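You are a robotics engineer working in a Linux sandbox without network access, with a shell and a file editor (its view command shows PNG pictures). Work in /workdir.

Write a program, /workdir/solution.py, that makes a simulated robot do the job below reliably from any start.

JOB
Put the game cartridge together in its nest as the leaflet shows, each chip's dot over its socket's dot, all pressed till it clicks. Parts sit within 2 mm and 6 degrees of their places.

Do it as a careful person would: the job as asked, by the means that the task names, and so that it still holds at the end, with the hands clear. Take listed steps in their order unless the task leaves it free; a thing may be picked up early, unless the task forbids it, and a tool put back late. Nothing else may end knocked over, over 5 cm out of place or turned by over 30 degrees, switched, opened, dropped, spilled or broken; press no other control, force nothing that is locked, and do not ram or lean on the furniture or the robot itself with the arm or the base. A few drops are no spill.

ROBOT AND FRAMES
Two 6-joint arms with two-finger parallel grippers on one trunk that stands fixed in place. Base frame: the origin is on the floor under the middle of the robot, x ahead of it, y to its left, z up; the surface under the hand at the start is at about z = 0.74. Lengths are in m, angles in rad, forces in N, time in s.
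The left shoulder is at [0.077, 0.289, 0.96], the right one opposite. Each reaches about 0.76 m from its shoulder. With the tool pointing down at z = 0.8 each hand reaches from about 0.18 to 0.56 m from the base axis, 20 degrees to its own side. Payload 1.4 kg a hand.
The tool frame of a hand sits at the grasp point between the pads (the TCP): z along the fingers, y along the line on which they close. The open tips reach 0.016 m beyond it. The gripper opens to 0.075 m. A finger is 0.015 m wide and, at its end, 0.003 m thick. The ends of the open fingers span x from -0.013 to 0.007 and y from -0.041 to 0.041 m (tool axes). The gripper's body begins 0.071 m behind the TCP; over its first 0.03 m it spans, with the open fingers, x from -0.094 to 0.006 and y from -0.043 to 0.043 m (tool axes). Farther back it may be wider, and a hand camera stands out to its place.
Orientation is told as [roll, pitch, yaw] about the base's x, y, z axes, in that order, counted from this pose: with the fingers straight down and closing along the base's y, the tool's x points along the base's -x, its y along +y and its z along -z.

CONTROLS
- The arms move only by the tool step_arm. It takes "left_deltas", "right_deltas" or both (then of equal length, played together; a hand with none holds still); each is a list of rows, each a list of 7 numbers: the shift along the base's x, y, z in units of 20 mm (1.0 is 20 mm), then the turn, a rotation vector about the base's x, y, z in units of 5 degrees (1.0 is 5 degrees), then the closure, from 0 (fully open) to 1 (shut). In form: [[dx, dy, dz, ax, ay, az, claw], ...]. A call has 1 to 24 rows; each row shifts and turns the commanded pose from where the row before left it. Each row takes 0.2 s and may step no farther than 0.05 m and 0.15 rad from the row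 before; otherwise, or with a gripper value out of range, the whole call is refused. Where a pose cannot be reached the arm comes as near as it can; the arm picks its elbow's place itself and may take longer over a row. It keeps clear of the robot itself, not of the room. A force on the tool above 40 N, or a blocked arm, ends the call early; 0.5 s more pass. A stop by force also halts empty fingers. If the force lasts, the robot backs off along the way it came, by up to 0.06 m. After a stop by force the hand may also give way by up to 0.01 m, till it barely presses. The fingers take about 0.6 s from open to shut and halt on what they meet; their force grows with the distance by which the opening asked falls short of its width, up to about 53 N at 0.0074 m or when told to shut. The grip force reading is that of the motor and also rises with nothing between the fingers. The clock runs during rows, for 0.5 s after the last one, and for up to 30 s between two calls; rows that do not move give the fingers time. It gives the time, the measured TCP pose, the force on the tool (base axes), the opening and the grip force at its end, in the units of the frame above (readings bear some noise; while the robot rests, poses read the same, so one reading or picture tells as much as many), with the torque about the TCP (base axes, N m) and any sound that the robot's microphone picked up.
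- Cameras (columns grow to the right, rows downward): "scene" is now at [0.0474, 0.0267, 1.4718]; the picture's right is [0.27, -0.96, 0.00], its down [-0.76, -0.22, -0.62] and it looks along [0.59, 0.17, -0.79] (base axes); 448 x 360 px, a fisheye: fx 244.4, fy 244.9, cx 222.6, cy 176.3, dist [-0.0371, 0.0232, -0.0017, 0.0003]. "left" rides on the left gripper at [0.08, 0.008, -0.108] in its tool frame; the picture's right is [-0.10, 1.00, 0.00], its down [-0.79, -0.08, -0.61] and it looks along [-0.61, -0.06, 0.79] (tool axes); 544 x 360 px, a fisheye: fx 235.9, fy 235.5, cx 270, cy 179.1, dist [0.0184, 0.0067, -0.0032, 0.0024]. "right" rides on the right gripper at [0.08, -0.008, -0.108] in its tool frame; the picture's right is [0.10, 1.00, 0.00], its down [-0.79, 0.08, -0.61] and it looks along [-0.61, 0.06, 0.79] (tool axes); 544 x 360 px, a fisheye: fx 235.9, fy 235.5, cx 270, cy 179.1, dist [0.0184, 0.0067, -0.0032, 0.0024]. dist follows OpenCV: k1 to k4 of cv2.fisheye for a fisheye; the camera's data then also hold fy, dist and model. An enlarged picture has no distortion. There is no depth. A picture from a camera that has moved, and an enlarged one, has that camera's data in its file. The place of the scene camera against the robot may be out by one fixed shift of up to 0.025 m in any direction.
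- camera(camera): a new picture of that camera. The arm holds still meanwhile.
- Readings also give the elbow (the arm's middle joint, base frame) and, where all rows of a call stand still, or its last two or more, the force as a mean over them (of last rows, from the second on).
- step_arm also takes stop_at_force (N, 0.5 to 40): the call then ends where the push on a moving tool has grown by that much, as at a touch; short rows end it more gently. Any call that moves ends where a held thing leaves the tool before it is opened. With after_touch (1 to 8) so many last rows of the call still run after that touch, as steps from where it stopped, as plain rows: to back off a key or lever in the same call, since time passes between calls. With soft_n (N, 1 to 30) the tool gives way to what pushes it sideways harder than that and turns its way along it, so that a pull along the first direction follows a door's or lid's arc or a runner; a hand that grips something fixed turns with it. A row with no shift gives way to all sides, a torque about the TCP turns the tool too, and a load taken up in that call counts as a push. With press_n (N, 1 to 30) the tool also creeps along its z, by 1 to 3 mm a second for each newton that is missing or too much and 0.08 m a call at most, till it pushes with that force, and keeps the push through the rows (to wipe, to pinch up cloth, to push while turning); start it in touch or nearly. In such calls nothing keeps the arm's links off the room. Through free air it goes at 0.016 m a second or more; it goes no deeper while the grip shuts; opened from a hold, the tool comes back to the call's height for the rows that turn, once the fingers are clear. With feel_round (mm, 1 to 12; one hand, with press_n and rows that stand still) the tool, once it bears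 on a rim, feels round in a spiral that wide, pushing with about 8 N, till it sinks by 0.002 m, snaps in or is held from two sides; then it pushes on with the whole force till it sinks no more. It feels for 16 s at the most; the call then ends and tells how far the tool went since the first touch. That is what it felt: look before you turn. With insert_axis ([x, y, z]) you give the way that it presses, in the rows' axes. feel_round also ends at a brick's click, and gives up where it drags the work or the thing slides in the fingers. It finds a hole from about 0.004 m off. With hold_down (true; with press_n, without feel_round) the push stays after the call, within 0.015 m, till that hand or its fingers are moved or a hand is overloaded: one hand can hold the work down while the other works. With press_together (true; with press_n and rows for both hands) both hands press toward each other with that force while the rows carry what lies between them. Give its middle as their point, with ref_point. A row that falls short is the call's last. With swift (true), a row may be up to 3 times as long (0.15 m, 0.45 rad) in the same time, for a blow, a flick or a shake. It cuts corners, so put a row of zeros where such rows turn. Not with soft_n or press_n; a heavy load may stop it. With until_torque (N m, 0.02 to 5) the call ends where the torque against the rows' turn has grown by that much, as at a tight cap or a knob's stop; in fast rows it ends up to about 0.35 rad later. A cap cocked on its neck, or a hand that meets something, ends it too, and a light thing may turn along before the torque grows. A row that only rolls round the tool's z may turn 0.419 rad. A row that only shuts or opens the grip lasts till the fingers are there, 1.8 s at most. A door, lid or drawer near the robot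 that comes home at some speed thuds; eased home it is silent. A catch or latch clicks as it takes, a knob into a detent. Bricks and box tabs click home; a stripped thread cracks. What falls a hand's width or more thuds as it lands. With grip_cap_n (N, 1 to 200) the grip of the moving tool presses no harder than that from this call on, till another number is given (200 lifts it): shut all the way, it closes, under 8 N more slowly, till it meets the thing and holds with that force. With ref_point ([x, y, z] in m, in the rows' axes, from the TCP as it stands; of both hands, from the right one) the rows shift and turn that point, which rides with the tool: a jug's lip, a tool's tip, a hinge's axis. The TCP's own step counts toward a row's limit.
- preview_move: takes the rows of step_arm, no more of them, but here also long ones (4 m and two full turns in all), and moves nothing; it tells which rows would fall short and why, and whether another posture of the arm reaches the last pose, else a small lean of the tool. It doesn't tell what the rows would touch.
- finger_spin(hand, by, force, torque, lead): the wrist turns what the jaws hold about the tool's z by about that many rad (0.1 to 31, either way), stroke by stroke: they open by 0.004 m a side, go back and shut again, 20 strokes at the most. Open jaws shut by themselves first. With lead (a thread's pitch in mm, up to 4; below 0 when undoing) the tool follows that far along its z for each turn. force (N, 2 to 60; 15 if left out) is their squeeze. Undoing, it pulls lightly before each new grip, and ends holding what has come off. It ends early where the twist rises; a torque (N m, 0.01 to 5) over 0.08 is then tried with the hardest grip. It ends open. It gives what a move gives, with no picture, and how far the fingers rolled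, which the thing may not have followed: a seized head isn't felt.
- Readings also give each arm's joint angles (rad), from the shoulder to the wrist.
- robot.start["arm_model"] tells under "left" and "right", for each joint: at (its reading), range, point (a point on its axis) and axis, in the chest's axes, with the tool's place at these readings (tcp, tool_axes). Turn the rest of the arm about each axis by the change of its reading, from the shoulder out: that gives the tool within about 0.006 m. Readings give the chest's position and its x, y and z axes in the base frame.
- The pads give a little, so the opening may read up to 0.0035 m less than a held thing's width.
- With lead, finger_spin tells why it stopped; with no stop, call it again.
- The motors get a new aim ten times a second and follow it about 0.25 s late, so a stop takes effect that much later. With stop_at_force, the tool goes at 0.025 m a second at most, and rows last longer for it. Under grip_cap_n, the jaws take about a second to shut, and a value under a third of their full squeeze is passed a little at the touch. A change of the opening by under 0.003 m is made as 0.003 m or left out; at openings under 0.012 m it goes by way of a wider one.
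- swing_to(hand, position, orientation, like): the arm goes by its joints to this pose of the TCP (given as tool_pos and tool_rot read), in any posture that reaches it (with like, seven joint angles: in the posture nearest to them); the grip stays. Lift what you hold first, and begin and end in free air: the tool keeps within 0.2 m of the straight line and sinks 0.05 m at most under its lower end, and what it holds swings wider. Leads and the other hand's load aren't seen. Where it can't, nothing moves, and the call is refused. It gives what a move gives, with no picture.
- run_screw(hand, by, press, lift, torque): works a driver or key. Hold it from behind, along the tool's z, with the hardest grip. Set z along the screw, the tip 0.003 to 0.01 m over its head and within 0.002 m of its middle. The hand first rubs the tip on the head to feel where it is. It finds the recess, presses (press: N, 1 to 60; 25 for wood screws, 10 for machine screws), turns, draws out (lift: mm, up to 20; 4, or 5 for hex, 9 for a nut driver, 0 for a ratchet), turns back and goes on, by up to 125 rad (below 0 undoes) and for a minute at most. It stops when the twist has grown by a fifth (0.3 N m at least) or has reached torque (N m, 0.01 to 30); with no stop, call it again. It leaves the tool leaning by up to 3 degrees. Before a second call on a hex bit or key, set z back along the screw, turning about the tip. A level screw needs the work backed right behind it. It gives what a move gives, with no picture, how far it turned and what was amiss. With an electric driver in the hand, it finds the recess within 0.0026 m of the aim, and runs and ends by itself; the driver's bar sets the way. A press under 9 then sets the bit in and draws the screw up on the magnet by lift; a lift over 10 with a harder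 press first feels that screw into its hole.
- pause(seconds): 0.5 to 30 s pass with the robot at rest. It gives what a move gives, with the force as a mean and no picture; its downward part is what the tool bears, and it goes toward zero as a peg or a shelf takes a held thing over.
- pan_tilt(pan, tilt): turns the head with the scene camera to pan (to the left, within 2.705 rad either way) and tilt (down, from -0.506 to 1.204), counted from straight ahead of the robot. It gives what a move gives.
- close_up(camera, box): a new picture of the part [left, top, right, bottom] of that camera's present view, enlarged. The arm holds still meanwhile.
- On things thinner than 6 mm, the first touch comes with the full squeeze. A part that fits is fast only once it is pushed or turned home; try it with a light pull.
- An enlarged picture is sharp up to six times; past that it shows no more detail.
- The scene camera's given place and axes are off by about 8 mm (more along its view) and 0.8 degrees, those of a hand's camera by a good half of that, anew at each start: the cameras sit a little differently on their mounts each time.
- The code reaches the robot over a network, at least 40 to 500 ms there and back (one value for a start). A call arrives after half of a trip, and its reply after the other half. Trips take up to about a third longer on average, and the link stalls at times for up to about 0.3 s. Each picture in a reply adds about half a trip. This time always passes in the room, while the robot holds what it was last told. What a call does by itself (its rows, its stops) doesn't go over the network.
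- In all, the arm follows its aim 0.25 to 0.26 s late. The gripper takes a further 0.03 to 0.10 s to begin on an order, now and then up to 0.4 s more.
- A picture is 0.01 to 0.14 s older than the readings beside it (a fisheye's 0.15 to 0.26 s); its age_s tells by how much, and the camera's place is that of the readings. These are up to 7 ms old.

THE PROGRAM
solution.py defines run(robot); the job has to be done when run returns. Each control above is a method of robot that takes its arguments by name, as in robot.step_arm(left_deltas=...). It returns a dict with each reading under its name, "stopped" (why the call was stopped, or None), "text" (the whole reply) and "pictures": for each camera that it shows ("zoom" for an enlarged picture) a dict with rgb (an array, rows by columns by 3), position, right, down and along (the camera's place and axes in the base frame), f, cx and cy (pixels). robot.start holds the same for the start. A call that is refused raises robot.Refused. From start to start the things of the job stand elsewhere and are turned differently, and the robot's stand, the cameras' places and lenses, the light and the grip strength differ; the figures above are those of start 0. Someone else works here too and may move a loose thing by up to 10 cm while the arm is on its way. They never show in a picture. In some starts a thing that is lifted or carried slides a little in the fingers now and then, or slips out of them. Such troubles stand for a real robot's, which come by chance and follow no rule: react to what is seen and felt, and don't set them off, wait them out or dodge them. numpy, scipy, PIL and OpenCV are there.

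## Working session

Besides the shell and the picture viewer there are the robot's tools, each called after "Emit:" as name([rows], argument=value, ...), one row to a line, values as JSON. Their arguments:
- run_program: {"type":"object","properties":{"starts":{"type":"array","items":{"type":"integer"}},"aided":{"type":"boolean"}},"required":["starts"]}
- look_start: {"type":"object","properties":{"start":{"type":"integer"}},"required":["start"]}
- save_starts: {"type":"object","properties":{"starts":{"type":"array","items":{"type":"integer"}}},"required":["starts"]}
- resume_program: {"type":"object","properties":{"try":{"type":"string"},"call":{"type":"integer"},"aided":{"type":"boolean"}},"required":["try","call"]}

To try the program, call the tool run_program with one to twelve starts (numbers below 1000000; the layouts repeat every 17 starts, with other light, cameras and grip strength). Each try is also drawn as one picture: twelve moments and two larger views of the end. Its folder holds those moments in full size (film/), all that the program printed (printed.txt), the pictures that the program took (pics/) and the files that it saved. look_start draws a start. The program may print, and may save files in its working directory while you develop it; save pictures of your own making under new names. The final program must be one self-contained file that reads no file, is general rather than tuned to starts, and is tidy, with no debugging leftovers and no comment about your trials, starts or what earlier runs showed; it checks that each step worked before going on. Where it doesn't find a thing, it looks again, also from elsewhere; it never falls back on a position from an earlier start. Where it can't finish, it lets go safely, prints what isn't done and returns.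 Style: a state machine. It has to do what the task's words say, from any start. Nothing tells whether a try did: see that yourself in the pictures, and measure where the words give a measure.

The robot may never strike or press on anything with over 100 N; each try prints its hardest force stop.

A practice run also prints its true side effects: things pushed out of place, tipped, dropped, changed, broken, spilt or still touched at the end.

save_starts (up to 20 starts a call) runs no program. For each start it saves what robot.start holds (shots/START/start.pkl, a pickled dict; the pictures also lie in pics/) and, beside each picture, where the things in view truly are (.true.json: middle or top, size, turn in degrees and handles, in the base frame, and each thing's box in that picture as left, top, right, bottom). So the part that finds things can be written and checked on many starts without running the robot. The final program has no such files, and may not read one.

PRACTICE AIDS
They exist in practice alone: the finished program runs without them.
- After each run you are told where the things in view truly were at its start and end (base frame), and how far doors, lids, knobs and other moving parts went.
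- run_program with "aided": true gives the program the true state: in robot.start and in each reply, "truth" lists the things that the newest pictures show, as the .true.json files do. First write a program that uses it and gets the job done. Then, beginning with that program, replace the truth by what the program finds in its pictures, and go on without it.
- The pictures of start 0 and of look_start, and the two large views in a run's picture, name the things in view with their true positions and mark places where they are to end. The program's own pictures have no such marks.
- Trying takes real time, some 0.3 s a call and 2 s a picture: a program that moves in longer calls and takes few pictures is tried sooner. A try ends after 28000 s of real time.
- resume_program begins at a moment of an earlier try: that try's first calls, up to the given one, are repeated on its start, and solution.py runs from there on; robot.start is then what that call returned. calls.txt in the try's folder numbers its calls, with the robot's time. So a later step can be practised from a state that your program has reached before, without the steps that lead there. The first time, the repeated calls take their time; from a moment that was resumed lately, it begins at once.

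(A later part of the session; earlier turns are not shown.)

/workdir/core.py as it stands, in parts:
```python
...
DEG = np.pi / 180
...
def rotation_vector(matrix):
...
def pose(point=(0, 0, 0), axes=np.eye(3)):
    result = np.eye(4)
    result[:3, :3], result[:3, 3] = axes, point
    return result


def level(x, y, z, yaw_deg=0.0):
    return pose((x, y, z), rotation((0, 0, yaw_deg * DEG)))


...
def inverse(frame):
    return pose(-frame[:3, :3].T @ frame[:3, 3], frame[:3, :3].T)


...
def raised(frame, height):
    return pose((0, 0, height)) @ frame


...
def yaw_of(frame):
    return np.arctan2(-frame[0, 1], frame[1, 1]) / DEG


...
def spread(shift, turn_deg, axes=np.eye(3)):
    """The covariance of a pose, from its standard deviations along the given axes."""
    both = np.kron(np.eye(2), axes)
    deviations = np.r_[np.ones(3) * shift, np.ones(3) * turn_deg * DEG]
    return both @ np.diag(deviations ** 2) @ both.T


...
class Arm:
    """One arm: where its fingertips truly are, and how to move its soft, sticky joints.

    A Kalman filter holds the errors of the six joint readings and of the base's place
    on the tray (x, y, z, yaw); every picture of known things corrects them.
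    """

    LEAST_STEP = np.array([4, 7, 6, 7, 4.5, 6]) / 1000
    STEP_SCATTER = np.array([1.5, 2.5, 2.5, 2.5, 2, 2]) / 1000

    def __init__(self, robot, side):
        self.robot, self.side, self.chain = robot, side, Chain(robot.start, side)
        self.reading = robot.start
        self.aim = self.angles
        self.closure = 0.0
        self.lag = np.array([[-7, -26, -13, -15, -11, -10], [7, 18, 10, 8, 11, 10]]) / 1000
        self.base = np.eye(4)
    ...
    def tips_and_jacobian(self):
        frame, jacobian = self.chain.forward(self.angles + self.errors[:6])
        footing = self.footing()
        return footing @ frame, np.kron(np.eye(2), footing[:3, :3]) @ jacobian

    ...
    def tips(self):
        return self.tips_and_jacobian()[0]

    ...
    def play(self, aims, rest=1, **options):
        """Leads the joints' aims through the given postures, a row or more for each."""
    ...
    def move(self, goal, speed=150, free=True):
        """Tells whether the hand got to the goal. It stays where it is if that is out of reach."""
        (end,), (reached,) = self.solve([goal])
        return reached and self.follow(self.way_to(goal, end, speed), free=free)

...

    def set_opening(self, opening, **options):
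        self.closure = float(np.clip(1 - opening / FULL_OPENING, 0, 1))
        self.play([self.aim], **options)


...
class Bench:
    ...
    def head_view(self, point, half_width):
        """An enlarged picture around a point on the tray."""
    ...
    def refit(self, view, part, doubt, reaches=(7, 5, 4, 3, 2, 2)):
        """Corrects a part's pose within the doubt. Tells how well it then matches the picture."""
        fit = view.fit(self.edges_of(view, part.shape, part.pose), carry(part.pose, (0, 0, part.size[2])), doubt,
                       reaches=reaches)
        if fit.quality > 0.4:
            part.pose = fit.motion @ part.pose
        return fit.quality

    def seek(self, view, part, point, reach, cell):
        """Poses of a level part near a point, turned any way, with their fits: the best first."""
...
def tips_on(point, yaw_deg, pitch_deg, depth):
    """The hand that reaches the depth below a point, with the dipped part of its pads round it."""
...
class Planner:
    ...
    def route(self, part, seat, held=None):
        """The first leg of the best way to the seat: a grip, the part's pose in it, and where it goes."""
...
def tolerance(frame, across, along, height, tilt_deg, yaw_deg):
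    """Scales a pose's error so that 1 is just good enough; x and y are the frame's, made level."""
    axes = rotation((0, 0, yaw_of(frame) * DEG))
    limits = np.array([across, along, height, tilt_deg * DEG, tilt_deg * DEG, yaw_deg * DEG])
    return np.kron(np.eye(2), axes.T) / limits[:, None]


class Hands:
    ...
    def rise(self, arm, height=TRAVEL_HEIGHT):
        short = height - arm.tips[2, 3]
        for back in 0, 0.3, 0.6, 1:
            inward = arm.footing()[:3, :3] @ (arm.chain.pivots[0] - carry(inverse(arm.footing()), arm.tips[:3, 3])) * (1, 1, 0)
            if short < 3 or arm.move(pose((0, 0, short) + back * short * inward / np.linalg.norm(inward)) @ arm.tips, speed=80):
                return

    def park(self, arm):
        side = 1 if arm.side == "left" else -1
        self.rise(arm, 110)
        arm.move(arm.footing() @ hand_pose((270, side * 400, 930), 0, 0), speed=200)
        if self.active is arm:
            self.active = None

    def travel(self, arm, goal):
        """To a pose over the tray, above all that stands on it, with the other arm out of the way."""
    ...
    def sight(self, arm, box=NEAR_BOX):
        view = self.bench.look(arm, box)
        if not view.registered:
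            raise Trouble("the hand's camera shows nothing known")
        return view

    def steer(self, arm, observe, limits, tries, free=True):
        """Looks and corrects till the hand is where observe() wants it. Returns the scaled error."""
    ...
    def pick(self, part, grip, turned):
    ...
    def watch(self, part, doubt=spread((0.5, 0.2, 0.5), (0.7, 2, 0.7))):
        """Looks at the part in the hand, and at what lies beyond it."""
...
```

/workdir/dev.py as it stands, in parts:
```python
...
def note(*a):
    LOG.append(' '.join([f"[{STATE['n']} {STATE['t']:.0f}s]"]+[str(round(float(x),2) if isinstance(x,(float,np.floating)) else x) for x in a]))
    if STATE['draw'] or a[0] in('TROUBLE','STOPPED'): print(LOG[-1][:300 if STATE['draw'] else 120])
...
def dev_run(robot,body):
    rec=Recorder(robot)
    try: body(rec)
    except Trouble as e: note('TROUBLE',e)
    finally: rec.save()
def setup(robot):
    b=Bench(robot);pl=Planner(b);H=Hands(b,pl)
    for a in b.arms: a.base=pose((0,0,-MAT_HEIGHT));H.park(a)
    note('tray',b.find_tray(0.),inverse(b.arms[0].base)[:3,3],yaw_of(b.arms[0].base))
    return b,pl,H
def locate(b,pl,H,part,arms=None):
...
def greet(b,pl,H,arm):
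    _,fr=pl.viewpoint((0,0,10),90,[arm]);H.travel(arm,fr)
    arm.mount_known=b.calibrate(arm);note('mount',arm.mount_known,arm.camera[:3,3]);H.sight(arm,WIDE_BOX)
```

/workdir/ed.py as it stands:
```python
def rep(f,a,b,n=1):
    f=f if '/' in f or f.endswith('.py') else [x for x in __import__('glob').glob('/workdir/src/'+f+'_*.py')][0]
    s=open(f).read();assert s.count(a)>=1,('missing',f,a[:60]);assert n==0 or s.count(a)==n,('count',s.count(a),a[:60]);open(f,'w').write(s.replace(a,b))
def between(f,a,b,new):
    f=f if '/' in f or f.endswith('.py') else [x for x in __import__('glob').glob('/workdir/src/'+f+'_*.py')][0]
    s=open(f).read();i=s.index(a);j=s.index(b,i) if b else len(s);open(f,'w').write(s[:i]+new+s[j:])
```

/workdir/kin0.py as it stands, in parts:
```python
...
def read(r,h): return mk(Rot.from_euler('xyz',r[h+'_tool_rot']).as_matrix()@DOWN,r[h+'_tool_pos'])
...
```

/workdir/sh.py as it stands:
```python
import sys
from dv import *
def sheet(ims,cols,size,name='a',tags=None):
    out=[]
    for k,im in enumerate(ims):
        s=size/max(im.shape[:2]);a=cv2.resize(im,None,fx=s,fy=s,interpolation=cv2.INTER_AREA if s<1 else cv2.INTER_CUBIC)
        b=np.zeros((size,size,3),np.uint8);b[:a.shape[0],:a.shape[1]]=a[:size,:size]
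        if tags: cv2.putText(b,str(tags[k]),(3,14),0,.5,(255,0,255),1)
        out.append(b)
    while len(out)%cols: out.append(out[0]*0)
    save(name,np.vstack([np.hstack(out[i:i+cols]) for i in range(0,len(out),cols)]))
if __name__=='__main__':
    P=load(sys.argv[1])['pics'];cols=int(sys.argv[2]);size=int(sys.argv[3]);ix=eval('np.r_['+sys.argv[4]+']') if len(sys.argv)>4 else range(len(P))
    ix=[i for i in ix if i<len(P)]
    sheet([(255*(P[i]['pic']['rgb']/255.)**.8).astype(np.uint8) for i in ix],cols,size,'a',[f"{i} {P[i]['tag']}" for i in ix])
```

View /workdir/v/a.png

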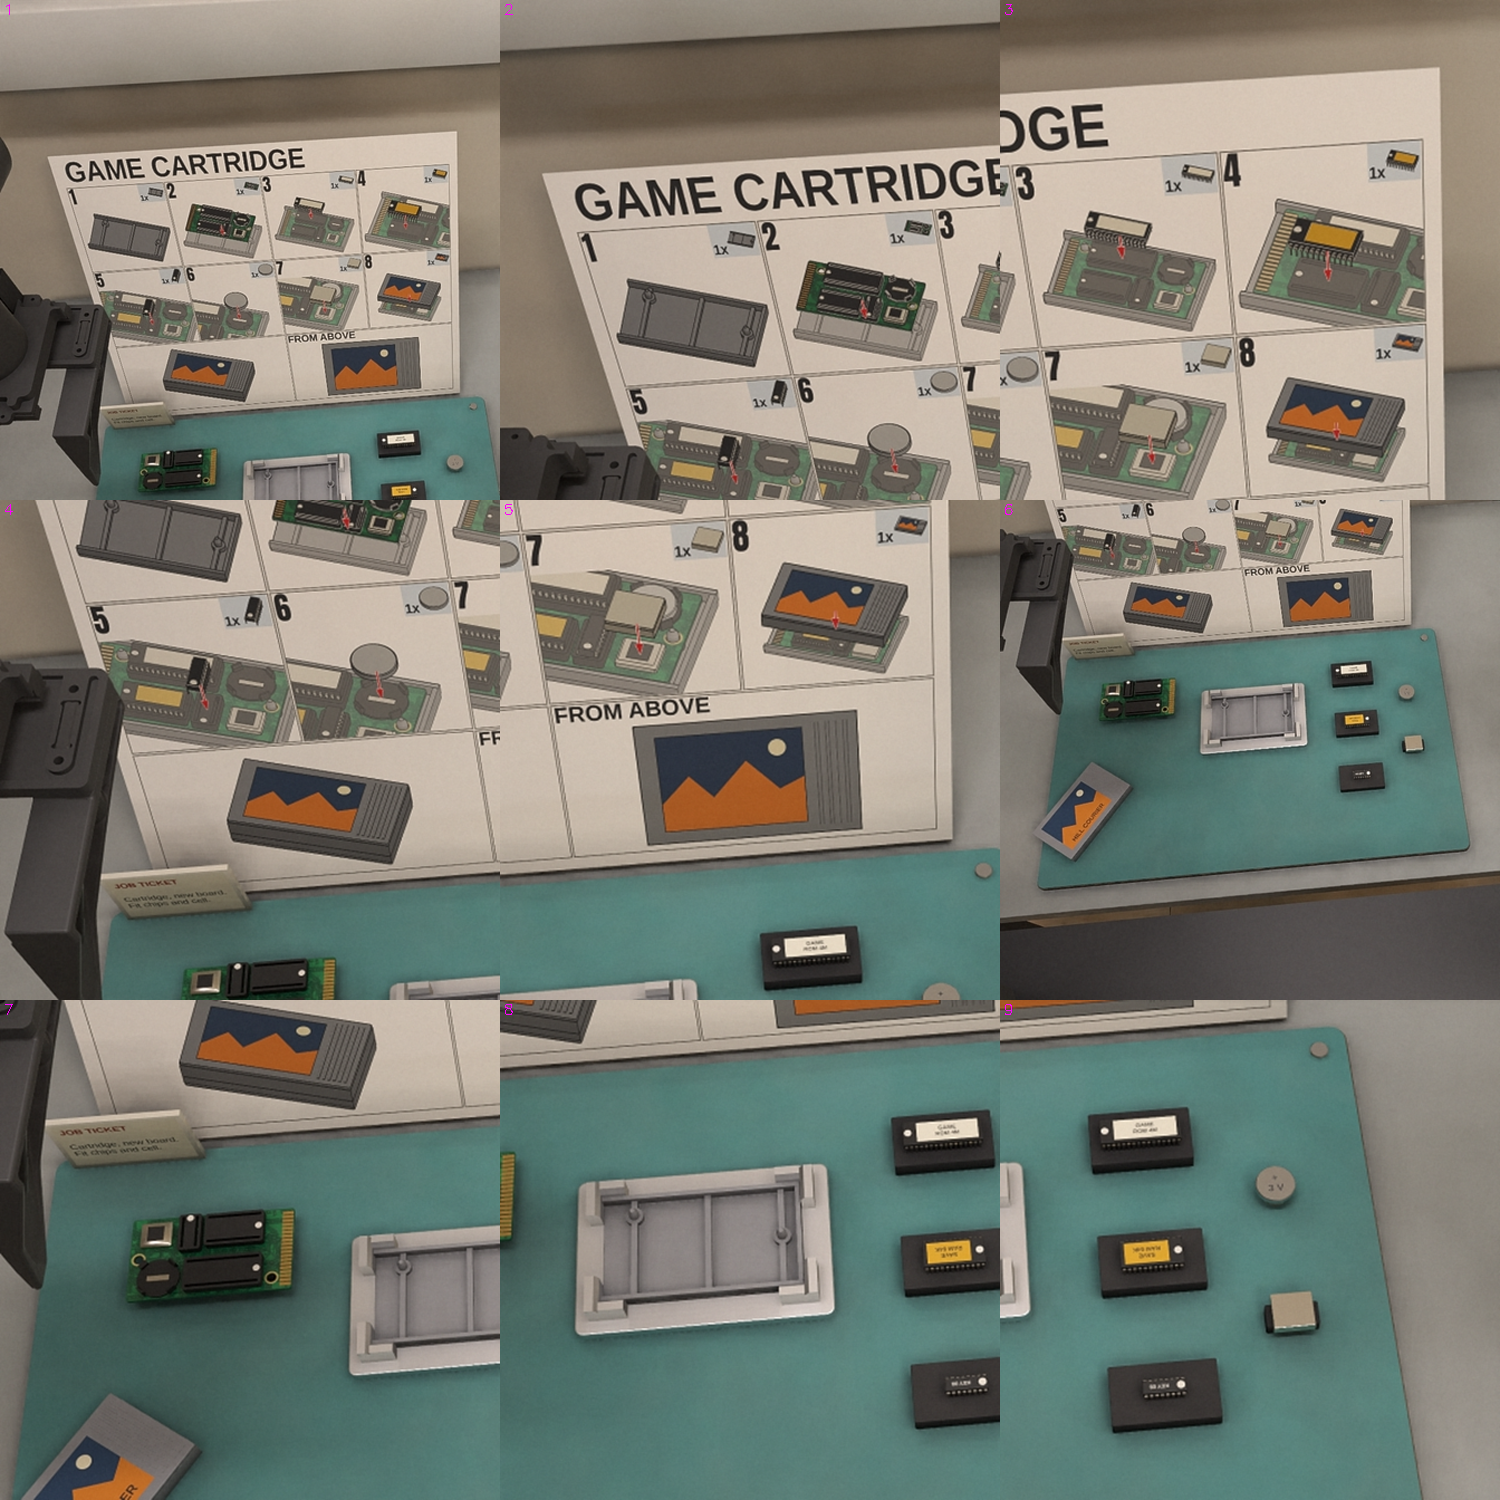

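```bash
cd /workdir; grep -h closed runs/00[78]*/log.txt; head -32 runs/008_start0/log.txt | cut -c1-150; python3 - <<'E'
from core import *
np.set_printoptions(precision=2,suppress=True)
for p in (-20,0,10,20,35): print(p,tips_on((0,0,0),0,p,3.2)[:3,3],tips_on((0,0,0),0,p,.3)[:3,3])
E
```

```text
[26 30s] closed 50.0 31.0 0.91 [-0.01 -0.01  0.03 -0.    0.19  0.02] grip [ 0.02 -0.26  0.27 -0.14 -0.2  -0.23] 0.02
[22 25s] closed 49.9 30.8 0.93 [ 0.01 -0.   -0.   -0.01 -0.06 -0.02] grip [ 0.02 -0.33 -0.19 -0.17 -0.05 -0.16] 0.03
[31 36s] closed 49.9 26.4 0.91 [ 0.02  0.04  0.02 -0.08 -0.47  0.11] grip [ 0.02  0.6  -4.76 -0.16  0.68 -0.21] -0.02
[26 28s] closed 50.0 31.2 0.91 [ 0.01 -0.   -0.   -0.02 -0.1  -0.04] grip [ 0.01 -0.35  0.33  1.22 -0.2  -0.24] 0.01
[5 7s]   reg q 0.94 1140 [ 0.51  0.48 -0.43 -0.62  0.08 -0.22] sd [15. 15. 15.]
[5 7s] tray True [371.56  28.32 748.  ] -0.92
[7 12s] mount True [  80.85    4.76 -120.67]
[8 12s]   reg q 0.91 1015 [11.29 20.37  0.64 -1.62  0.16  2.92] sd [23.3 22.9 13.1]
[10 14s]   reg q 0.85 452 [ 1.38 -3.53  1.52 -0.35 -0.57 -0.09] sd [3.4 2.8 2.1]
[10 14s] seek [(0.86, 545, -180), (0.86, 545, -180), (0.45, 285, -180), (0.45, 285, -180)] [ 35.2  139.8   11.92]
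[10 14s] route left 90.12 -0.0 True
[12 19s]   reg q 0.94 640 [-4.68 -0.01 -0.43  0.22  1.12 -0.47] sd [9.7 7.3 7.7]
[14 21s]   reg q 0.93 640 [ 1.88  0.37  1.38 -0.08 -0.36  0.36] sd [1.3 1.  1. ]
[14 21s] steer [-1.49 -1.15 -3.17  0.08  0.27 -0.26] 1.72
[16 22s]   reg q 0.94 640 [ 1.11  1.92 -0.21  0.08 -0.08  0.25] sd [1.1 0.8 0.8]
[16 22s] steer [-0.13 -1.79  1.15 -0.1  -0.33 -1.02] 1.08
[18 24s]   reg q 0.92 640 [-0.14  0.56 -0.77  0.13  0.05  0.03] sd [1.1 0.8 0.8]
[18 24s] steer [ 0.04 -1.04  0.96  0.14 -0.39 -1.04] 0.76
[20 25s]   reg q 0.94 640 [-0.29 -0.83  0.8  -0.16  0.01 -0.  ] sd [1.1 0.8 0.8]
[20 25s] steer [-0.19  0.43 -1.62  0.14 -0.16 -0.02] 2.73
[22 27s]   reg q 0.93 640 [-0.27 -0.34 -0.33  0.03  0.03 -0.16] sd [1.1 0.8 0.8]
[22 27s] steer [-1.66  1.07 -0.5   0.32  0.27 -0.19] 1.58
[24 28s]   reg q 0.93 640 [ 0.19 -0.31  0.01 -0.08 -0.    0.15] sd [1.1 0.8 0.8]
[24 28s] steer [ 0.07  0.29 -0.28  0.12 -0.06  0.15] 0.52
[26 30s]   reg q 0.91 600 [-0.15 -0.65  0.02 -0.02 -0.07 -0.06] sd [1.1 0.8 0.8]
[26 30s] closed 50.0 31.0 0.91 [-0.01 -0.01  0.03 -0.    0.19  0.02] grip [ 0.02 -0.26  0.27 -0.14 -0.2  -0.23] 0.02
[28 32s]   reg q 0.0 0 [ 0.  0.  0. -0. -0. -0.] sd [1.1 0.9 0.9]
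[28 32s] watch 0.92 [ 0.02  0.01 -0.04 -0.04  0.02  0.  ] [ 36.41 138.97  23.94]
[32 40s]   reg q 0.71 412 [ 4.37  1.24 -3.75 -0.1   0.08  0.24] sd [13.3 13.7 12.9]
[32 40s] watch 0.89 [ 0.02 -0.01 -0.    0.17  0.08  0.08] [ 2.64 -0.3  38.96]
[34 42s]   reg q 0.77 352 [-0.04  0.48  0.17  0.14  0.05 -0.25] sd [1. 1. 1.]
[34 42s] watch 0.85 [-0.09  0.01  0.13 -0.06 -0.1  -0.01] [ 0.6  -1.08 24.1 ]
[34 42s] steer [-0.6   1.07 -4.1   0.29 -0.1   0.02] 2.41
[36 43s]   reg q 0.78 350 [ 0.03 -0.04  0.01  0.    0.01  0.16] sd [0.9 1.  0.9]
[36 43s] watch 0.85 [-0.02 -0.01  0.02  0.06 -0.02 -0.  ] [ 0.75 -1.11 23.66]
[36 43s] steer [-0.76  1.11 -3.66  0.3  -0.24  0.37] 2.46
-20 [-4.7   0.   -1.35] [-5.61  0.    1.55]
0 [-0.73  0.   -3.2 ] [-0.05  0.   -0.3 ]
10 [ 1.02  0.   -2.26] [4.75 0.   0.64]
20 [ 2.97  0.   -1.35] [4.95 0.   1.55]
35 [ 4.16  0.   -0.1 ] [4.73 0.   2.8 ]
```

```bash
cd /workdir; cat > build.py <<'E'
import glob,sys,re
src=''.join(open(f).read() for f in sorted(glob.glob('/workdir/src/[a-y]_*.py')))
open('/workdir/core.py','w').write(src.rstrip()+'\n')
if 'final' in sys.argv: src=re.sub(r'(?m)^ *note\(.*\n','',src)
if len(sys.argv)>1:
    open('/workdir/solution.py','w').write(src.rstrip()+'\n'+''.join('\n\n'+open(f).read() for f in sys.argv[1:] if f!='final'))
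E
python3 - <<'E'
from ed import *
rep('d','''    def set_opening(self''','''    def push(self, force, posture=None):
        """Bears straight down from a posture, by the joints' stiffness, with about this force (N)."""
        posture = self.angles if posture is None else posture
        jacobian = self.tips_and_jacobian()[1]
        return self.play([posture + self.lag.mean(0) - force * jacobian[2] / self.STIFFNESS], 2)

    def set_opening(self''')
rep('d','''    STEP_SCATTER =''','''    STIFFNESS = np.array([80, 80, 80, 40, 10, 10]) * 1000
    STEP_SCATTER =''')
E
cat > x2.py <<'E'
def rel(p,seat): 
    m=inverse(seat)@p;return np.r_[m[:3,3],rotation_vector(m[:3,:3])/DEG]
def body(robot):
    b,pl,H=setup(robot);P=b.parts;board,front=P[0],P[6]
    N=inverse(b.arms[0].base)[:3,3];variant=int(N[1]>55)
    v=b.head_view((-35,0,0),270);f=b.seek(v,front,(-35,0,0),(150,240),2.)
    note('front',[(round(x.quality,2),x.matched) for p,x in f],f[0][0][:3,3],yaw_of(f[0][0]));front.pose=f[0][0]
    v=b.head_view(front.pose[:3,3],90);f=b.seek(v,front,front.pose[:3,3]*(1,1,0),10,1.)
    note('front',[(round(x.quality,2),x.matched) for p,x in f],f[0][0][:3,3],yaw_of(f[0][0]));front.pose=f[0][0];front.holder=(*front.pose[:2,3],0)
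    for arm in b.arms[::-1]: greet(b,pl,H,arm)
    # touch the nest plate
    arm.set_opening(0,grip_cap_n=200)
    for pitch in((0,20) if variant else(0,-15)):
        T=tips_on((-36,0,5.75),-80 if variant else -90,pitch,.3);H.travel(arm,raised(T,15));H.sight(arm)
        arm.move(raised(T,5),speed=40);H.sight(arm);arm.move(raised(T,-3),speed=20,free=False);H.sight(arm);z0=arm.tips[2,3]-T[2,3]
        arm.push(6);H.sight(arm);note('touch',pitch,z0,arm.tips[2,3]-T[2,3],arm.tips[:3,3]);H.rise(arm)
    arm.set_opening(75)
    og=pl.grips
    pl.grips=lambda part:[g for g in og(part) if 'chip' not in part.name or (g.width==part.size[variant])]
    for part in P:
      try:
        note('=====',part.name);locate(b,pl,H,part,[H.active] if part is not P[1] and part is not front else None)
        seat=part.seat if part in(board,front) else board.pose@part.seat
        for leg in range(3):
            lift={'board':2.5}.get(part.name,1.)
            g,a,e,done=pl.route(part,raised(seat,lift));arm=g.arm;note('route',arm.side,g.width,yaw_of(a@g.tips),np.degrees(np.arcsin(-g.tips[2,0])),done,e[:3,3])
            H.pick(part,g,a)
            turn=inverse(a)@(part.pose);e=e@level(0,0,0,round(yaw_of(turn)/30)*30) if part.turns>1 else e
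            if done: e=raised(e,-lift)
            def obs(h):
                H.watch(part);note('rel',rel(part.pose,e));return raised(e,h)@inverse(part.in_hand)
            H.travel(arm,raised(e,25)@inverse(part.in_hand))
            hover=8 if part is board else 6 if done else 3
            arm.move(obs(hover+3),speed=60)
            H.steer(arm,lambda:obs(hover),tolerance(e,.4,.5,1.5,1.5,1) if done else tolerance(e,3,3,2,2,5),8)
            if part is board or not done:
                arm.move(raised(e,2.5 if done else 0)@inverse(part.in_hand),speed=20)
                H.steer(arm,lambda:obs(2.5 if done else 0),tolerance(e,.7,.7,1,1.5,1) if done else tolerance(e,3,3,1,2,5),3)
            else:
                arm.move(raised(e,0)@inverse(part.in_hand),speed=20,free=False);obs(0)
                for F in(3,7,12,18,25,32):
                    n=len(arm.sounds);arm.push(F);note('F',F,arm.reading[arm.side+'_mean force']);obs(0)
                    if len(arm.sounds)>n: break
                arm.push(0)
            arm.set_opening(g.width+4);part.hand=None
            if part is board and done: part.pose=e
            arm.move(raised(arm.tips,15),speed=40)
            v=H.sight(arm);q=b.refit(v,part,spread(2,2));note('rest',q,rel(part.pose,e))
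            if done:break
      except Trouble as x:
        note('TROUBLE',x);part.hand=None
    H.park(arm)
def run(robot): dev_run(robot,body)
E
python3 build.py dev.py x2.py
```

```text
(no output)
```

Emit:
run_program(starts=[0,10])

```text
start 0: the program crashed; ended at 247 s after 234 calls; force stops 0; side effects: cart cell is still touched; picture: runs/009_start0/film.png
truly, at the start (base frame, m): cartridge board middle [0.395, 0.15, 0.763], turned 90.0 degrees; game chip middle [0.41, -0.115, 0.762], turned -90.0 degrees; save chip middle [0.34, -0.115, 0.762], turned 90.0 degrees; lock chip middle [0.27, -0.115, 0.762], turned 0.0 degrees; coin cell middle [0.375, -0.18, 0.759], turned -90.0 degrees; tin shield middle [0.305, -0.18, 0.759], turned -90.0 degrees; cartridge front shell middle [0.231, 0.008, 0.754], turned 46.0 degrees; cartridge back shell middle [0.36, 0.01, 0.76], turned -90.0 degrees; teal job tray middle [0.325, 0.01, 0.767], turned -90.0 degrees; leaflet middle [0.58, 0.01, 0.873], turned -90.0 degrees
truly, at the end (base frame, m): cartridge board middle [0.36, 0.01, 0.763], turned -90.0 degrees; game chip middle [0.373, 0.018, 0.766], turned -90.0 degrees; save chip middle [0.346, 0.023, 0.766], turned -90.0 degrees; lock chip middle [0.347, -0.001, 0.767], turned -88.0 degrees; coin cell middle [0.374, -0.18, 0.77], turned -90.0 degrees; tin shield middle [0.305, -0.18, 0.759], turned -90.0 degrees; cartridge front shell middle [0.231, 0.008, 0.754], turned 46.0 degrees; cartridge back shell middle [0.36, 0.01, 0.76], turned -90.0 degrees; teal job tray middle [0.325, 0.01, 0.767], turned -90.0 degrees; leaflet middle [0.58, 0.01, 0.873], turned -90.0 degrees
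truly, parts that move: white parts box inner wall turns from 90 (shut) to 0 (open) degrees: 0 at the start, 0 to 0 on the way, 0 at the end; white parts box wall top turns from 90 (shut) to 0 (open) degrees: -0 at the start, -0 to -0 on the way, -0 at the end; white parts box front wall turns from 90 (shut) to 0 (open) degrees: -0 at the start, -0 to -0 on the way, -0 at the end; white parts box right front ear turns from 90 (shut) to 0 (open) degrees: -0 at the start, -0 to -0 on the way, -0 at the end; white parts box left front ear turns from 90 (shut) to 0 (open) degrees: -0 at the start, -0 to -0 on the way, -0 at the end
[124 140s] TROUBLE the hand's camera shows nothing known
solution.py:1120: RuntimeWarning: invalid value encountered in sqrt
  note('  reg q',fit.quality,fit.seen,m,'sd',np.sqrt(np.diag(doubt))[:3].round(1));STATE['view']=view
solution.py:795: RuntimeWarning: invalid value encountered in sqrt
  reach, rise, yaw = np.sqrt([doubt[0, 0] + doubt[1, 1], doubt[2, 2], doubt[5, 5]])
Traceback (most recent call last):
  File "solution.py", line 1206, in run
    def run(robot): dev_run(robot,body)
                    ~~~~~~~^^^^^^^^^^^^
  File "solution.py", line 1132, in dev_run
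    try: body(rec)
         ~~~~^^^^^
  File "solution.py", line 1180, in body
    H.pick(part,g,a)
    ~~~~~~^^^^^^^^^^
  File "solution.py", line 1078, in pick
    self.watch(part)
    ~~~~~~~~~~^^^^^^
  File "solution.py", line 1083, in watch
    view = self.bench.look(arm)
  File "solution.py", line 827, in look
    fit = self.register(view, tips[:3, 3], arm.expect())
  File "solution.py", line 1118, in _register
    c0=view.camera.copy();fit=_reg(self,view,centre,doubt)
                              ~~~~^^^^^^^^^^^^^^^^^^^^^^^^
  File "solution.py", line 798, in register
    heights, yaws = (np.arange(-(n := min(3, round(2 * s / step))), n + 1) * step
    ^^^^^^^^^^^^^
  File "solution.py", line 798, in <genexpr>
    heights, yaws = (np.arange(-(n := min(3, round(2 * s / step))), n + 1) * step
                                             ~~~~~^^^^^^^^^^^^^^
ValueError: cannot convert float NaN to integer

start 10: the program crashed; ended at 205 s after 180 calls; force stops 0; side effects: cart save is still touched; picture: runs/009_start10/film.png
truly, at the start (base frame, m): cartridge board middle [0.445, 0.25, 0.763], turned 90.0 degrees; game chip middle [0.46, -0.015, 0.762], turned -90.0 degrees; save chip middle [0.39, -0.015, 0.762], turned 90.0 degrees; lock chip middle [0.32, -0.015, 0.762], turned 0.0 degrees; coin cell middle [0.425, -0.08, 0.759], turned -90.0 degrees; tin shield middle [0.355, -0.08, 0.759], turned -90.0 degrees; cartridge front shell middle [0.309, 0.304, 0.754], turned -36.0 degrees; white parts box inner wall middle [0.322, -0.6, 0.741], turned to 0.0 degrees (shut 90.0, open 0.0); white parts box wall top middle [0.322, -0.625, 0.741], turned to -0.0 degrees (shut 90.0, open 0.0); teal job tray middle [0.375, 0.11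, 0.767], turned -90.0 degrees; cartridge back shell middle [0.41, 0.11, 0.76], turned -90.0 degrees; white parts box front wall middle [0.322, -0.651, 0.741], turned to -0.0 degrees (shut 90.0, open 0.0); white parts box right front ear middle [0.213, -0.648, 0.741], turned to -0.0 degrees (shut 90.0, open 0.0); white parts box left front ear middle [0.431, -0.648, 0.741], turned to -0.0 degrees (shut 90.0, open 0.0); leaflet middle [0.63, 0.11, 0.873], turned -90.0 degrees; white parts box middle [0.322, -0.75, 0.741], turned -180.0 degrees
truly, at the end (base frame, m): cartridge board middle [0.41, 0.11, 0.763], turned -90.0 degrees; game chip middle [0.423, 0.118, 0.766], turned -90.0 degrees; save chip middle [0.396, 0.123, 0.775], turned -90.0 degrees; lock chip middle [0.32, -0.015, 0.762], turned 0.0 degrees; coin cell middle [0.425, -0.08, 0.759], turned -90.0 degrees; tin shield middle [0.355, -0.08, 0.759], turned -90.0 degrees; cartridge front shell middle [0.309, 0.304, 0.754], turned -36.0 degrees; cartridge back shell middle [0.41, 0.11, 0.76], turned -90.0 degrees; teal job tray middle [0.375, 0.11, 0.767], turned -90.0 degrees; leaflet middle [0.63, 0.11, 0.873], turned -90.0 degrees; white parts box inner wall middle [0.322, -0.6, 0.741], turned to 0.0 degrees (shut 90.0, open 0.0); white parts box wall top middle [0.322, -0.625, 0.741], turned to -0.0 degrees (shut 90.0, open 0.0); white parts box right front ear middle [0.213, -0.648, 0.741], turned to -0.0 degrees (shut 90.0, open 0.0); white parts box front wall middle [0.322, -0.651, 0.741], turned to -0.0 degrees (shut 90.0, open 0.0); white parts box left front ear middle [0.431, -0.648, 0.741], turned to -0.0 degrees (shut 90.0, open 0.0); white parts box middle [0.322, -0.75, 0.741], turned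 -180.0 degrees
truly, parts that move: white parts box inner wall turns from 90 (shut) to 0 (open) degrees: 0 at the start, 0 to 0 on the way, 0 at the end; white parts box wall top turns from 90 (shut) to 0 (open) degrees: -0 at the start, -0 to -0 on the way, -0 at the end; white parts box front wall turns from 90 (shut) to 0 (open) degrees: -0 at the start, -0 to -0 on the way, -0 at the end; white parts box right front ear turns from 90 (shut) to 0 (open) degrees: -0 at the start, -0 to -0 on the way, -0 at the end; white parts box left front ear turns from 90 (shut) to 0 (open) degrees: -0 at the start, -0 to -0 on the way, -0 at the end; white parts box right side turns from 90 (shut) to 0 (open) degrees: 0 at the start, 0 to 0 on the way, 0 at the end
solution.py:1120: RuntimeWarning: invalid value encountered in sqrt
  note('  reg q',fit.quality,fit.seen,m,'sd',np.sqrt(np.diag(doubt))[:3].round(1));STATE['view']=view
solution.py:795: RuntimeWarning: invalid value encountered in sqrt
  reach, rise, yaw = np.sqrt([doubt[0, 0] + doubt[1, 1], doubt[2, 2], doubt[5, 5]])
Traceback (most recent call last):
  File "solution.py", line 1206, in run
    def run(robot): dev_run(robot,body)
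                    ~~~~~~~^^^^^^^^^^^^
  File "solution.py", line 1132, in dev_run
    try: body(rec)
         ~~~~^^^^^
  File "solution.py", line 1188, in body
    H.steer(arm,lambda:obs(hover),tolerance(e,.4,.5,1.5,1.5,1) if done else tolerance(e,3,3,2,2,5),8)
    ~~~~~~~^^^^^^^^^^^^^^^^^^^^^^^^^^^^^^^^^^^^^^^^^^^^^^^^^^^^^^^^^^^^^^^^^^^^^^^^^^^^^^^^^^^^^^^^^^
  File "solution.py", line 1049, in steer
    goal = observe()
  File "solution.py", line 1188, in <lambda>
    H.steer(arm,lambda:obs(hover),tolerance(e,.4,.5,1.5,1.5,1) if done else tolerance(e,3,3,2,2,5),8)
                       ~~~^^^^^^^
  File "solution.py", line 1184, in obs
    H.watch(part);note('rel',rel(part.pose,e));return raised(e,h)@inverse(part.in_hand)
    ~~~~~~~^^^^^^
  File "solution.py", line 1083, in watch
    view = self.bench.look(arm)
  File "solution.py", line 827, in look
    fit = self.register(view, tips[:3, 3], arm.expect())
  File "solution.py", line 1118, in _register
    c0=view.camera.copy();fit=_reg(self,view,centre,doubt)
                              ~~~~^^^^^^^^^^^^^^^^^^^^^^^^
  File "solution.py", line 798, in register
    heights, yaws = (np.arange(-(n := min(3, round(2 * s / step))), n + 1) * step
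    ^^^^^^^^^^^^^
  File "solution.py", line 798, in <genexpr>
    heights, yaws = (np.arange(-(n := min(3, round(2 * s / step))), n + 1) * step
                                             ~~~~~^^^^^^^^^^^^^^
ValueError: cannot convert float NaN to integer
```

```bash
cd /workdir; grep -v "reg q\|watch\|steer" runs/009_start0/log.txt | cut -c1-170
```

```text
[5 7s] tray True [370.92  28.06 748.  ] -0.91
[6 7s] front [(0.96, 301), (0.96, 301), (0.55, 174), (0.55, 174)] [-128.29   -1.67   -0.07] 136.01
[7 7s] front [(0.96, 302), (0.96, 302), (0.96, 302), (0.61, 192)] [-128.65   -1.9    -0.31] 135.97
[9 13s] mount True [  72.16   -8.91 -122.45]
[14 22s] mount True [  80.92    4.82 -120.68]
[24 34s] touch 0 1.52 1.56 [-34.4   -0.82   7.01]
[33 43s] touch -15 2.19 2.19 [-35.64   5.15   9.04]
[35 46s] ===== board
[37 49s] seek [(0.85, 542, 180), (0.85, 541, 180), (0.85, 541, 180), (0.44, 281, -178)] [ 35.35 139.38  11.91]
[37 49s] route left 51.0 89.87 -0.0 True [ 0.  0. 14.]
[50 64s] closed 50.0 31.1 0.9 [-0.06 -0.05  0.1   0.03  0.75  0.05] grip [ 0.03  1.21 -1.07  0.03 -1.05  0.11] 0.02
[56 74s] rel [-3.23  1.14 27.85  0.21  0.88  0.5 ]
[58 76s] rel [-0.03 -1.   12.29 -0.06  0.14 -0.33]
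[60 78s] rel [ 0.34 -0.49  9.3   0.14  0.41 -1.31]
[62 79s] rel [-0.01  0.05  9.45  0.31  0.08 -0.09]
[64 81s] rel [ 0.22 -0.26  4.96 -0.19 -0.23  0.15]
[66 82s] rel [ 0.24 -0.25  4.87 -0.1  -0.35  0.15]
[68 83s] rel [ 0.27 -0.23  4.73 -0.25 -0.64  0.16]
[70 85s] rel [ 0.33 -0.16  4.84 -0.2  -0.74  0.15]
[73 87s] rest 0.89 [-0.12  0.09  0.18  0.05  0.05 -0.02]
[73 87s] ===== game chip
[77 99s] seek [(0.68, 177, 0), (0.57, 149, -180), (0.52, 134, 180), (0.47, 122, 0)] [  50.02 -125.12   10.31]
[77 99s] route right 15.8 89.76 -0.0 True [13.38  8.09 15.27]
[95 115s] closed 15.2 26.0 0.9 [-0.08 -0.03  0.2   0.36  0.24 -0.03] grip [ 0.05  0.03  0.05 -0.56 -0.14  0.43] 0.06
[100 120s] rel [ 4.64 -1.93 25.82 -0.23  0.31  0.24]
[102 122s] rel [ 1.88  0.74 11.81  0.01 -0.06 -0.2 ]
[104 123s] rel [ 0.76 -0.1   8.78 -0.19  0.32  0.  ]
[106 125s] rel [ 0.28 -0.12  8.78 -0.26  0.29 -0.6 ]
[108 127s] rel [ 0.67  0.23  1.61  0.11 -0.37 -0.26]
[109 128s] F 3 [0.17, -0.65, 3.61]
[110 128s] rel [ 0.6   0.21  1.72  0.04 -0.55 -0.2 ]
[111 130s] F 7 [1.01, 0.96, 4.9]
[112 130s] rel [ 0.47  0.18  1.71  0.03 -0.63 -0.17]
[113 131s] F 12 [1.39, 1.62, 10.18]
[114 131s] rel [ 0.24  0.11  1.47  0.03 -0.63 -0.18]
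[115 132s] F 18 [-0.02, -0.55, 14.9]
[116 132s] rel [-0.05  0.    1.27 -0.09 -0.62 -0.16]
[117 134s] TEXT heard: snap
[117 134s] F 25 [0.32, 0.0, 21.61]
[118 134s] rel [-0.12  0.04  0.05 -0.09 -0.19 -0.19]
[119 135s] F 32 [1.47, 0.67, 28.67]
[120 135s] rel [-0.1   0.06 -0.04 -0.11  0.07 -0.18]
[124 140s] TROUBLE the hand's camera shows nothing known
[124 140s] ===== save chip
[126 143s] seek [(0.69, 141, 180), (0.68, 138, 180), (0.5, 103, 0), (0.49, 100, 0)] [ -20.01 -124.84   10.21]
[126 143s] route right 15.8 -90.11 -10.0 True [-13.62  13.09  15.3 ]
[137 157s] closed 15.2 25.7 0.93 [-0.24 -0.07 -0.03 -0.05  0.03 -0.42] grip [-0.02 -0.54 -0.57 -0.01  0.14  0.06] 0.03
[143 167s] rel [ 0.92  0.86 19.67  0.81  0.73 -0.2 ]
[145 168s] rel [ 3.13  1.3   9.56  0.34 -0.32  0.1 ]
[147 170s] rel [ 0.7  -0.22  4.11 -0.13  0.06 -0.59]
[149 171s] rel [ 0.21  0.08  3.96  0.02  0.17 -0.62]
[151 172s] rel [-0.1  -0.55  1.51 -0.22 -0.29 -0.11]
[152 174s] F 3 [0.78, 1.06, 2.81]
[153 174s] rel [-0.06 -0.55  1.52 -0.32 -0.48 -0.11]
[154 175s] F 7 [0.11, -0.12, 3.98]
[155 175s] rel [-0.09 -0.51  1.39 -0.38 -0.5  -0.13]
[156 177s] F 12 [1.35, 2.12, 8.24]
[157 177s] rel [-0.23 -0.51  1.09 -0.27 -0.46 -0.16]
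[158 178s] TEXT heard: snap
[158 178s] F 18 [1.62, 2.62, 14.08]
[159 178s] rel [-0.03 -0.15  0.29 -0.3  -0.4  -0.06]
[160 180s] F 25 [1.02, 1.46, 20.38]
[161 180s] rel [-0.03 -0.16  0.36 -0.41 -0.25 -0.04]
[162 181s] F 32 [2.14, 2.55, 26.5]
[163 181s] rel [-0.04 -0.16  0.38 -0.46 -0.15 -0.04]
[167 186s] rest 0.83 [-0.09 -0.09  0.19 -0.52  0.04 -0.11]
[167 186s] ===== lock chip
[170 190s] seek [(0.76, 78, -180), (0.5, 51, 2), (0.35, 36, 164), (0.33, 34, 4)] [ -89.71 -124.82   10.19]
[170 190s] route right 8.2 90.31 -0.0 True [-13.12 -11.41  15.28]
[180 199s] closed 7.4 41.3 0.54 [-0.28 -0.44 -0.02 -0.   -0.04 -6.61] grip [-0.49 -0.92 -0.7   0.09  0.02  6.09] -0.56
[185 206s] rel [-0.72  1.21 25.29  0.61  0.73  0.4 ]
[187 208s] rel [-0.27 -1.03 10.11 -0.13  0.04 -0.29]
[189 209s] rel [-1.04 -0.06  5.66  0.4   0.31 -0.1 ]
[191 210s] rel [-0.53 -0.03  5.61  0.58  0.38 -0.8 ]
[193 211s] rel [-0.18 -0.08  5.62  0.67  0.36 -1.29]
[195 213s] rel [-0.41 -0.13  5.67  0.73  0.35 -1.  ]
[197 214s] rel [-0.76 -0.21  5.64  0.79  0.39 -0.52]
[199 215s] rel [-0.39  0.1   5.77  0.87  0.29 -0.56]
[201 217s] rel [-0.08  0.07  5.77  0.86  0.34 -0.95]
[203 218s] rel [-0.44 -0.45  3.09  0.08 -0.03 -0.7 ]
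[204 220s] F 3 [1.39, 1.11, 1.64]
[205 220s] rel [-0.43 -0.48  3.05 -0.1  -0.05 -0.75]
[206 221s] F 7 [-1.31, -0.93, 3.8]
[207 221s] rel [-0.44 -0.46  2.97 -0.05 -0.02 -0.83]
[208 223s] F 12 [0.06, 0.26, 7.9]
[209 223s] rel [-0.47 -0.37  3.06 -0.38  0.08 -0.87]
[210 224s] F 18 [-0.55, -0.48, 14.1]
[211 224s] rel [-0.47 -0.33  2.96 -0.52  0.19 -1.04]
[212 226s] F 25 [-0.03, -0.32, 21.49]
[213 226s] rel [-0.69 -0.4   2.59 -0.48  0.43 -1.25]
[214 228s] F 32 [0.47, 0.39, 28.25]
[215 228s] rel [-0.78 -0.35  2.36 -0.53  0.79 -1.78]
[219 232s] rest 0.76 [-1.36  0.47  3.4  -0.59  0.99  1.36]
[219 232s] ===== coin cell
[222 236s] seek [(1.0, 76, 6), (1.0, 76, 24), (1.0, 76, 14), (1.0, 76, 2)] [  15.41 -190.04    8.94]
[222 236s] route right 20.0 5.88 -0.0 True [ 12.87 -27.91  15.44]
[232 245s] closed 18.9 26.1 0.9 [-0.04 -0.01  0.1  -0.04 -0.89 -0.01] grip [ 0.79  0.19 -0.78 -0.07  0.81 -0.2 ] -0.11
```

```bash
cd /workdir; grep -v "reg q\|watch\|steer" runs/009_start10/log.txt | cut -c1-150 | grep -v "rel" ; grep -A12 "^\[120 " runs/009_start0/log.txt | cut -c1-150; grep "rel" runs/009_start10/log.txt | sed -n 9,22p
```

```text
[5 5s] tray True [406.04  96.76 748.  ] 0.61
[6 5s] front [(0.99, 312), (0.99, 312), (0.49, 154), (0.41, 129)] [-100.92  194.53   -0.01] 54.37
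[7 5s] front [(0.99, 313), (0.99, 313), (0.99, 313), (0.26, 81)] [-101.02  194.38   -0.08] 54.39
[9 11s] mount True [  79.45   -9.68 -129.92]
[14 22s] mount True [  81.28    7.45 -128.95]
[24 33s] touch 0 1.56 1.58 [-34.95  -0.55   7.03]
[33 42s] touch 20 1.97 2.03 [-33.21  -5.4    9.33]
[35 46s] ===== board
[37 48s] seek [(0.79, 505, 180), (0.79, 505, 180), (0.79, 505, 180), (0.79, 502, 180)] [ 35.43 139.77  12.22]
[37 48s] route left 51.0 89.86 -0.0 True [ 0.  0. 14.]
[48 62s] closed 49.9 25.7 0.93 [-0.02 -0.01  0.02  0.01  0.26  0.  ] grip [ 0.03  0.69  0.11  0.69 -0.24  0.12] 0.03
[69 84s] rest 0.89 [-0.03  0.05  0.11 -0.   -0.11 -0.12]
[69 84s] ===== game chip
[73 96s] seek [(0.47, 122, 0), (0.41, 106, -2), (0.33, 87, 179), (0.33, 85, 178)] [  50.05 -125.11   10.23]
[73 96s] route left 40.4 -0.23 10.0 True [13.48  8.03 15.24]
[95 120s] closed 39.7 31.1 0.96 [ 0.09 -0.08 -0.08 -0.07 -0.    0.12] grip [ 0.29 -0.05  0.55  0.11  0.7  -0.11] 0.04
[107 132s] F 3 [1.21, -0.39, 2.52]
[109 134s] F 7 [-0.57, 0.73, 4.33]
[111 135s] F 12 [0.74, -0.3, 8.64]
[113 137s] F 18 [0.47, 0.17, 15.48]
[115 138s] TEXT heard: snap
[115 138s] F 25 [0.52, -0.3, 22.88]
[117 140s] F 32 [0.61, -0.3, 28.83]
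[122 144s] rest 0.97 [-0.19  0.09  0.46 -0.   -0.67 -0.22]
[122 144s] ===== save chip
[125 148s] seek [(0.57, 103, -180), (0.54, 97, 180), (0.42, 76, 0), (0.32, 58, 1)] [ -20.15 -125.01   10.24]
[125 148s] route left 30.3 0.41 -0.0 False [ -20.  -125.    10.2]
[145 164s] closed 29.3 31.3 0.59 [ 0.06  0.61  0.01  0.12 -0.62 -1.21] grip [ 2.96 -2.62  1.96 -0.73  0.49  0.16] 2.63
[159 180s] rest 0.82 [-0.01  2.5   0.7   0.1   0.35 -0.24]
[159 180s] route left 30.3 29.75 -0.0 True [-13.51  13.08  15.18]
[173 197s] closed 29.6 26.3 0.85 [ 0.17  0.38  0.01  0.35 -0.21 -1.2 ] grip [ 0.64  0.33 -0.02  0.47 -1.04 -0.14] 0.03
[120 135s]   reg q 0.76 805 [ 2.07  2.32  3.97  0.61 -0.31  0.01] sd [0.9 1.  1. ]
[120 135s] watch 0.89 [-0.02 -0.02  0.02  0.04 -0.05  0.  ] [13.28  8.15 14.23]
[120 135s] rel [-0.1   0.06 -0.04 -0.11  0.07 -0.18]
[124 140s]   reg q 0.4 1161 [-2.94 -2.84 -4.23 -0.75  0.53  0.2 ] sd [1.  1.1 1.1]
[124 140s] TROUBLE the hand's camera shows nothing known
[124 140s] ===== save chip
[126 143s]   reg q 0.83 1028 [-5.94  1.4  -6.29 -0.52  0.7   0.25] sd [4.3 4.2 4.1]
[126 143s] seek [(0.69, 141, 180), (0.68, 138, 180), (0.5, 103, 0), (0.49, 100, 0)] [ -20.01 -124.84   10.21]
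[126 143s] route right 15.8 -90.11 -10.0 True [-13.62  13.09  15.3 ]
[129 150s]   reg q 0.93 468 [ 1.08 -0.98  1.45 -0.83  0.04  0.25] sd [15.6 11.1 11.4]
[131 152s]   reg q 0.92 418 [ 0.2   0.15  0.72  0.17 -0.02 -0.03] sd [1.3 0.9 0.9]
[131 152s] steer [ 2.23  1.27  0.5   0.06 -0.75  0.32] 1.68
[133 153s]   reg q 0.93 421 [ 0.08 -0.94 -0.7  -0.06  0.11 -0.16] sd [1.1 0.8 0.8]
[133 153s] steer [ 1.01  0.58  0.29 -0.22 -0.37 -0.06] 0.77
[135 155s]   reg q 0.9 405 [ 1.13 -1.26  0.31  0.03 -0.06 -0.19] sd [1.1 0.8 0.8]
[102 128s] rel [ 1.94 -1.1  10.77 -0.25 -0.32 -0.15]
[104 129s] rel [-0.11 -0.05  5.53  0.06  0.76 -0.09]
[106 131s] rel [-0.3   0.46  1.39  0.29  0.08  0.08]
[108 132s] rel [-0.25  0.44  1.37  0.29  0.08  0.1 ]
[110 134s] rel [-0.25  0.43  1.3   0.24  0.08  0.06]
[112 135s] rel [-0.33  0.44  1.24  0.18 -0.15  0.05]
[114 137s] rel [-0.38  0.43  1.13  0.23 -0.59  0.12]
[116 138s] rel [ 0.07  0.15  0.37  0.14 -2.46  0.15]
[118 140s] rel [ 0.17  0.13  0.26  0.11 -2.67  0.12]
[150 173s] rel [ 2.18  0.76 23.51  0.2  -1.59  0.3 ]
[152 175s] rel [-1.05 -2.43  7.35 -0.43 -0.43 -0.67]
[154 176s] rel [-1.14  1.12  2.73 -0.26 -0.01 -0.57]
[156 178s] rel [-0.17  0.91  0.74 -0.12  0.26 -0.11]
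[178 203s] rel [-1.26 -2.67 27.81 -0.05  0.52  0.31]
```

```bash
cd /workdir; python3 replay.py 009_start0 24,33,108,120,124,126,178,180,201,219,232,234 4 480 > /tmp/o.txt 2>&1; tail -3 /tmp/o.txt
```

```text
    r=dict(r);r['pictures']={c:{**p,'rgb':cv2.imread(f'runs/{run}/pics/{s.k:03d}_{c}.png')[...,::-1].copy()} for c,p in r['pictures'].items()}
                                          ~~~~~~~~~~~~~~~~~~~~~~~~~~~~~~~~~~~~~~~~~~~~~~~~^^^^^^^^^^
TypeError: 'NoneType' object is not subscriptable
```

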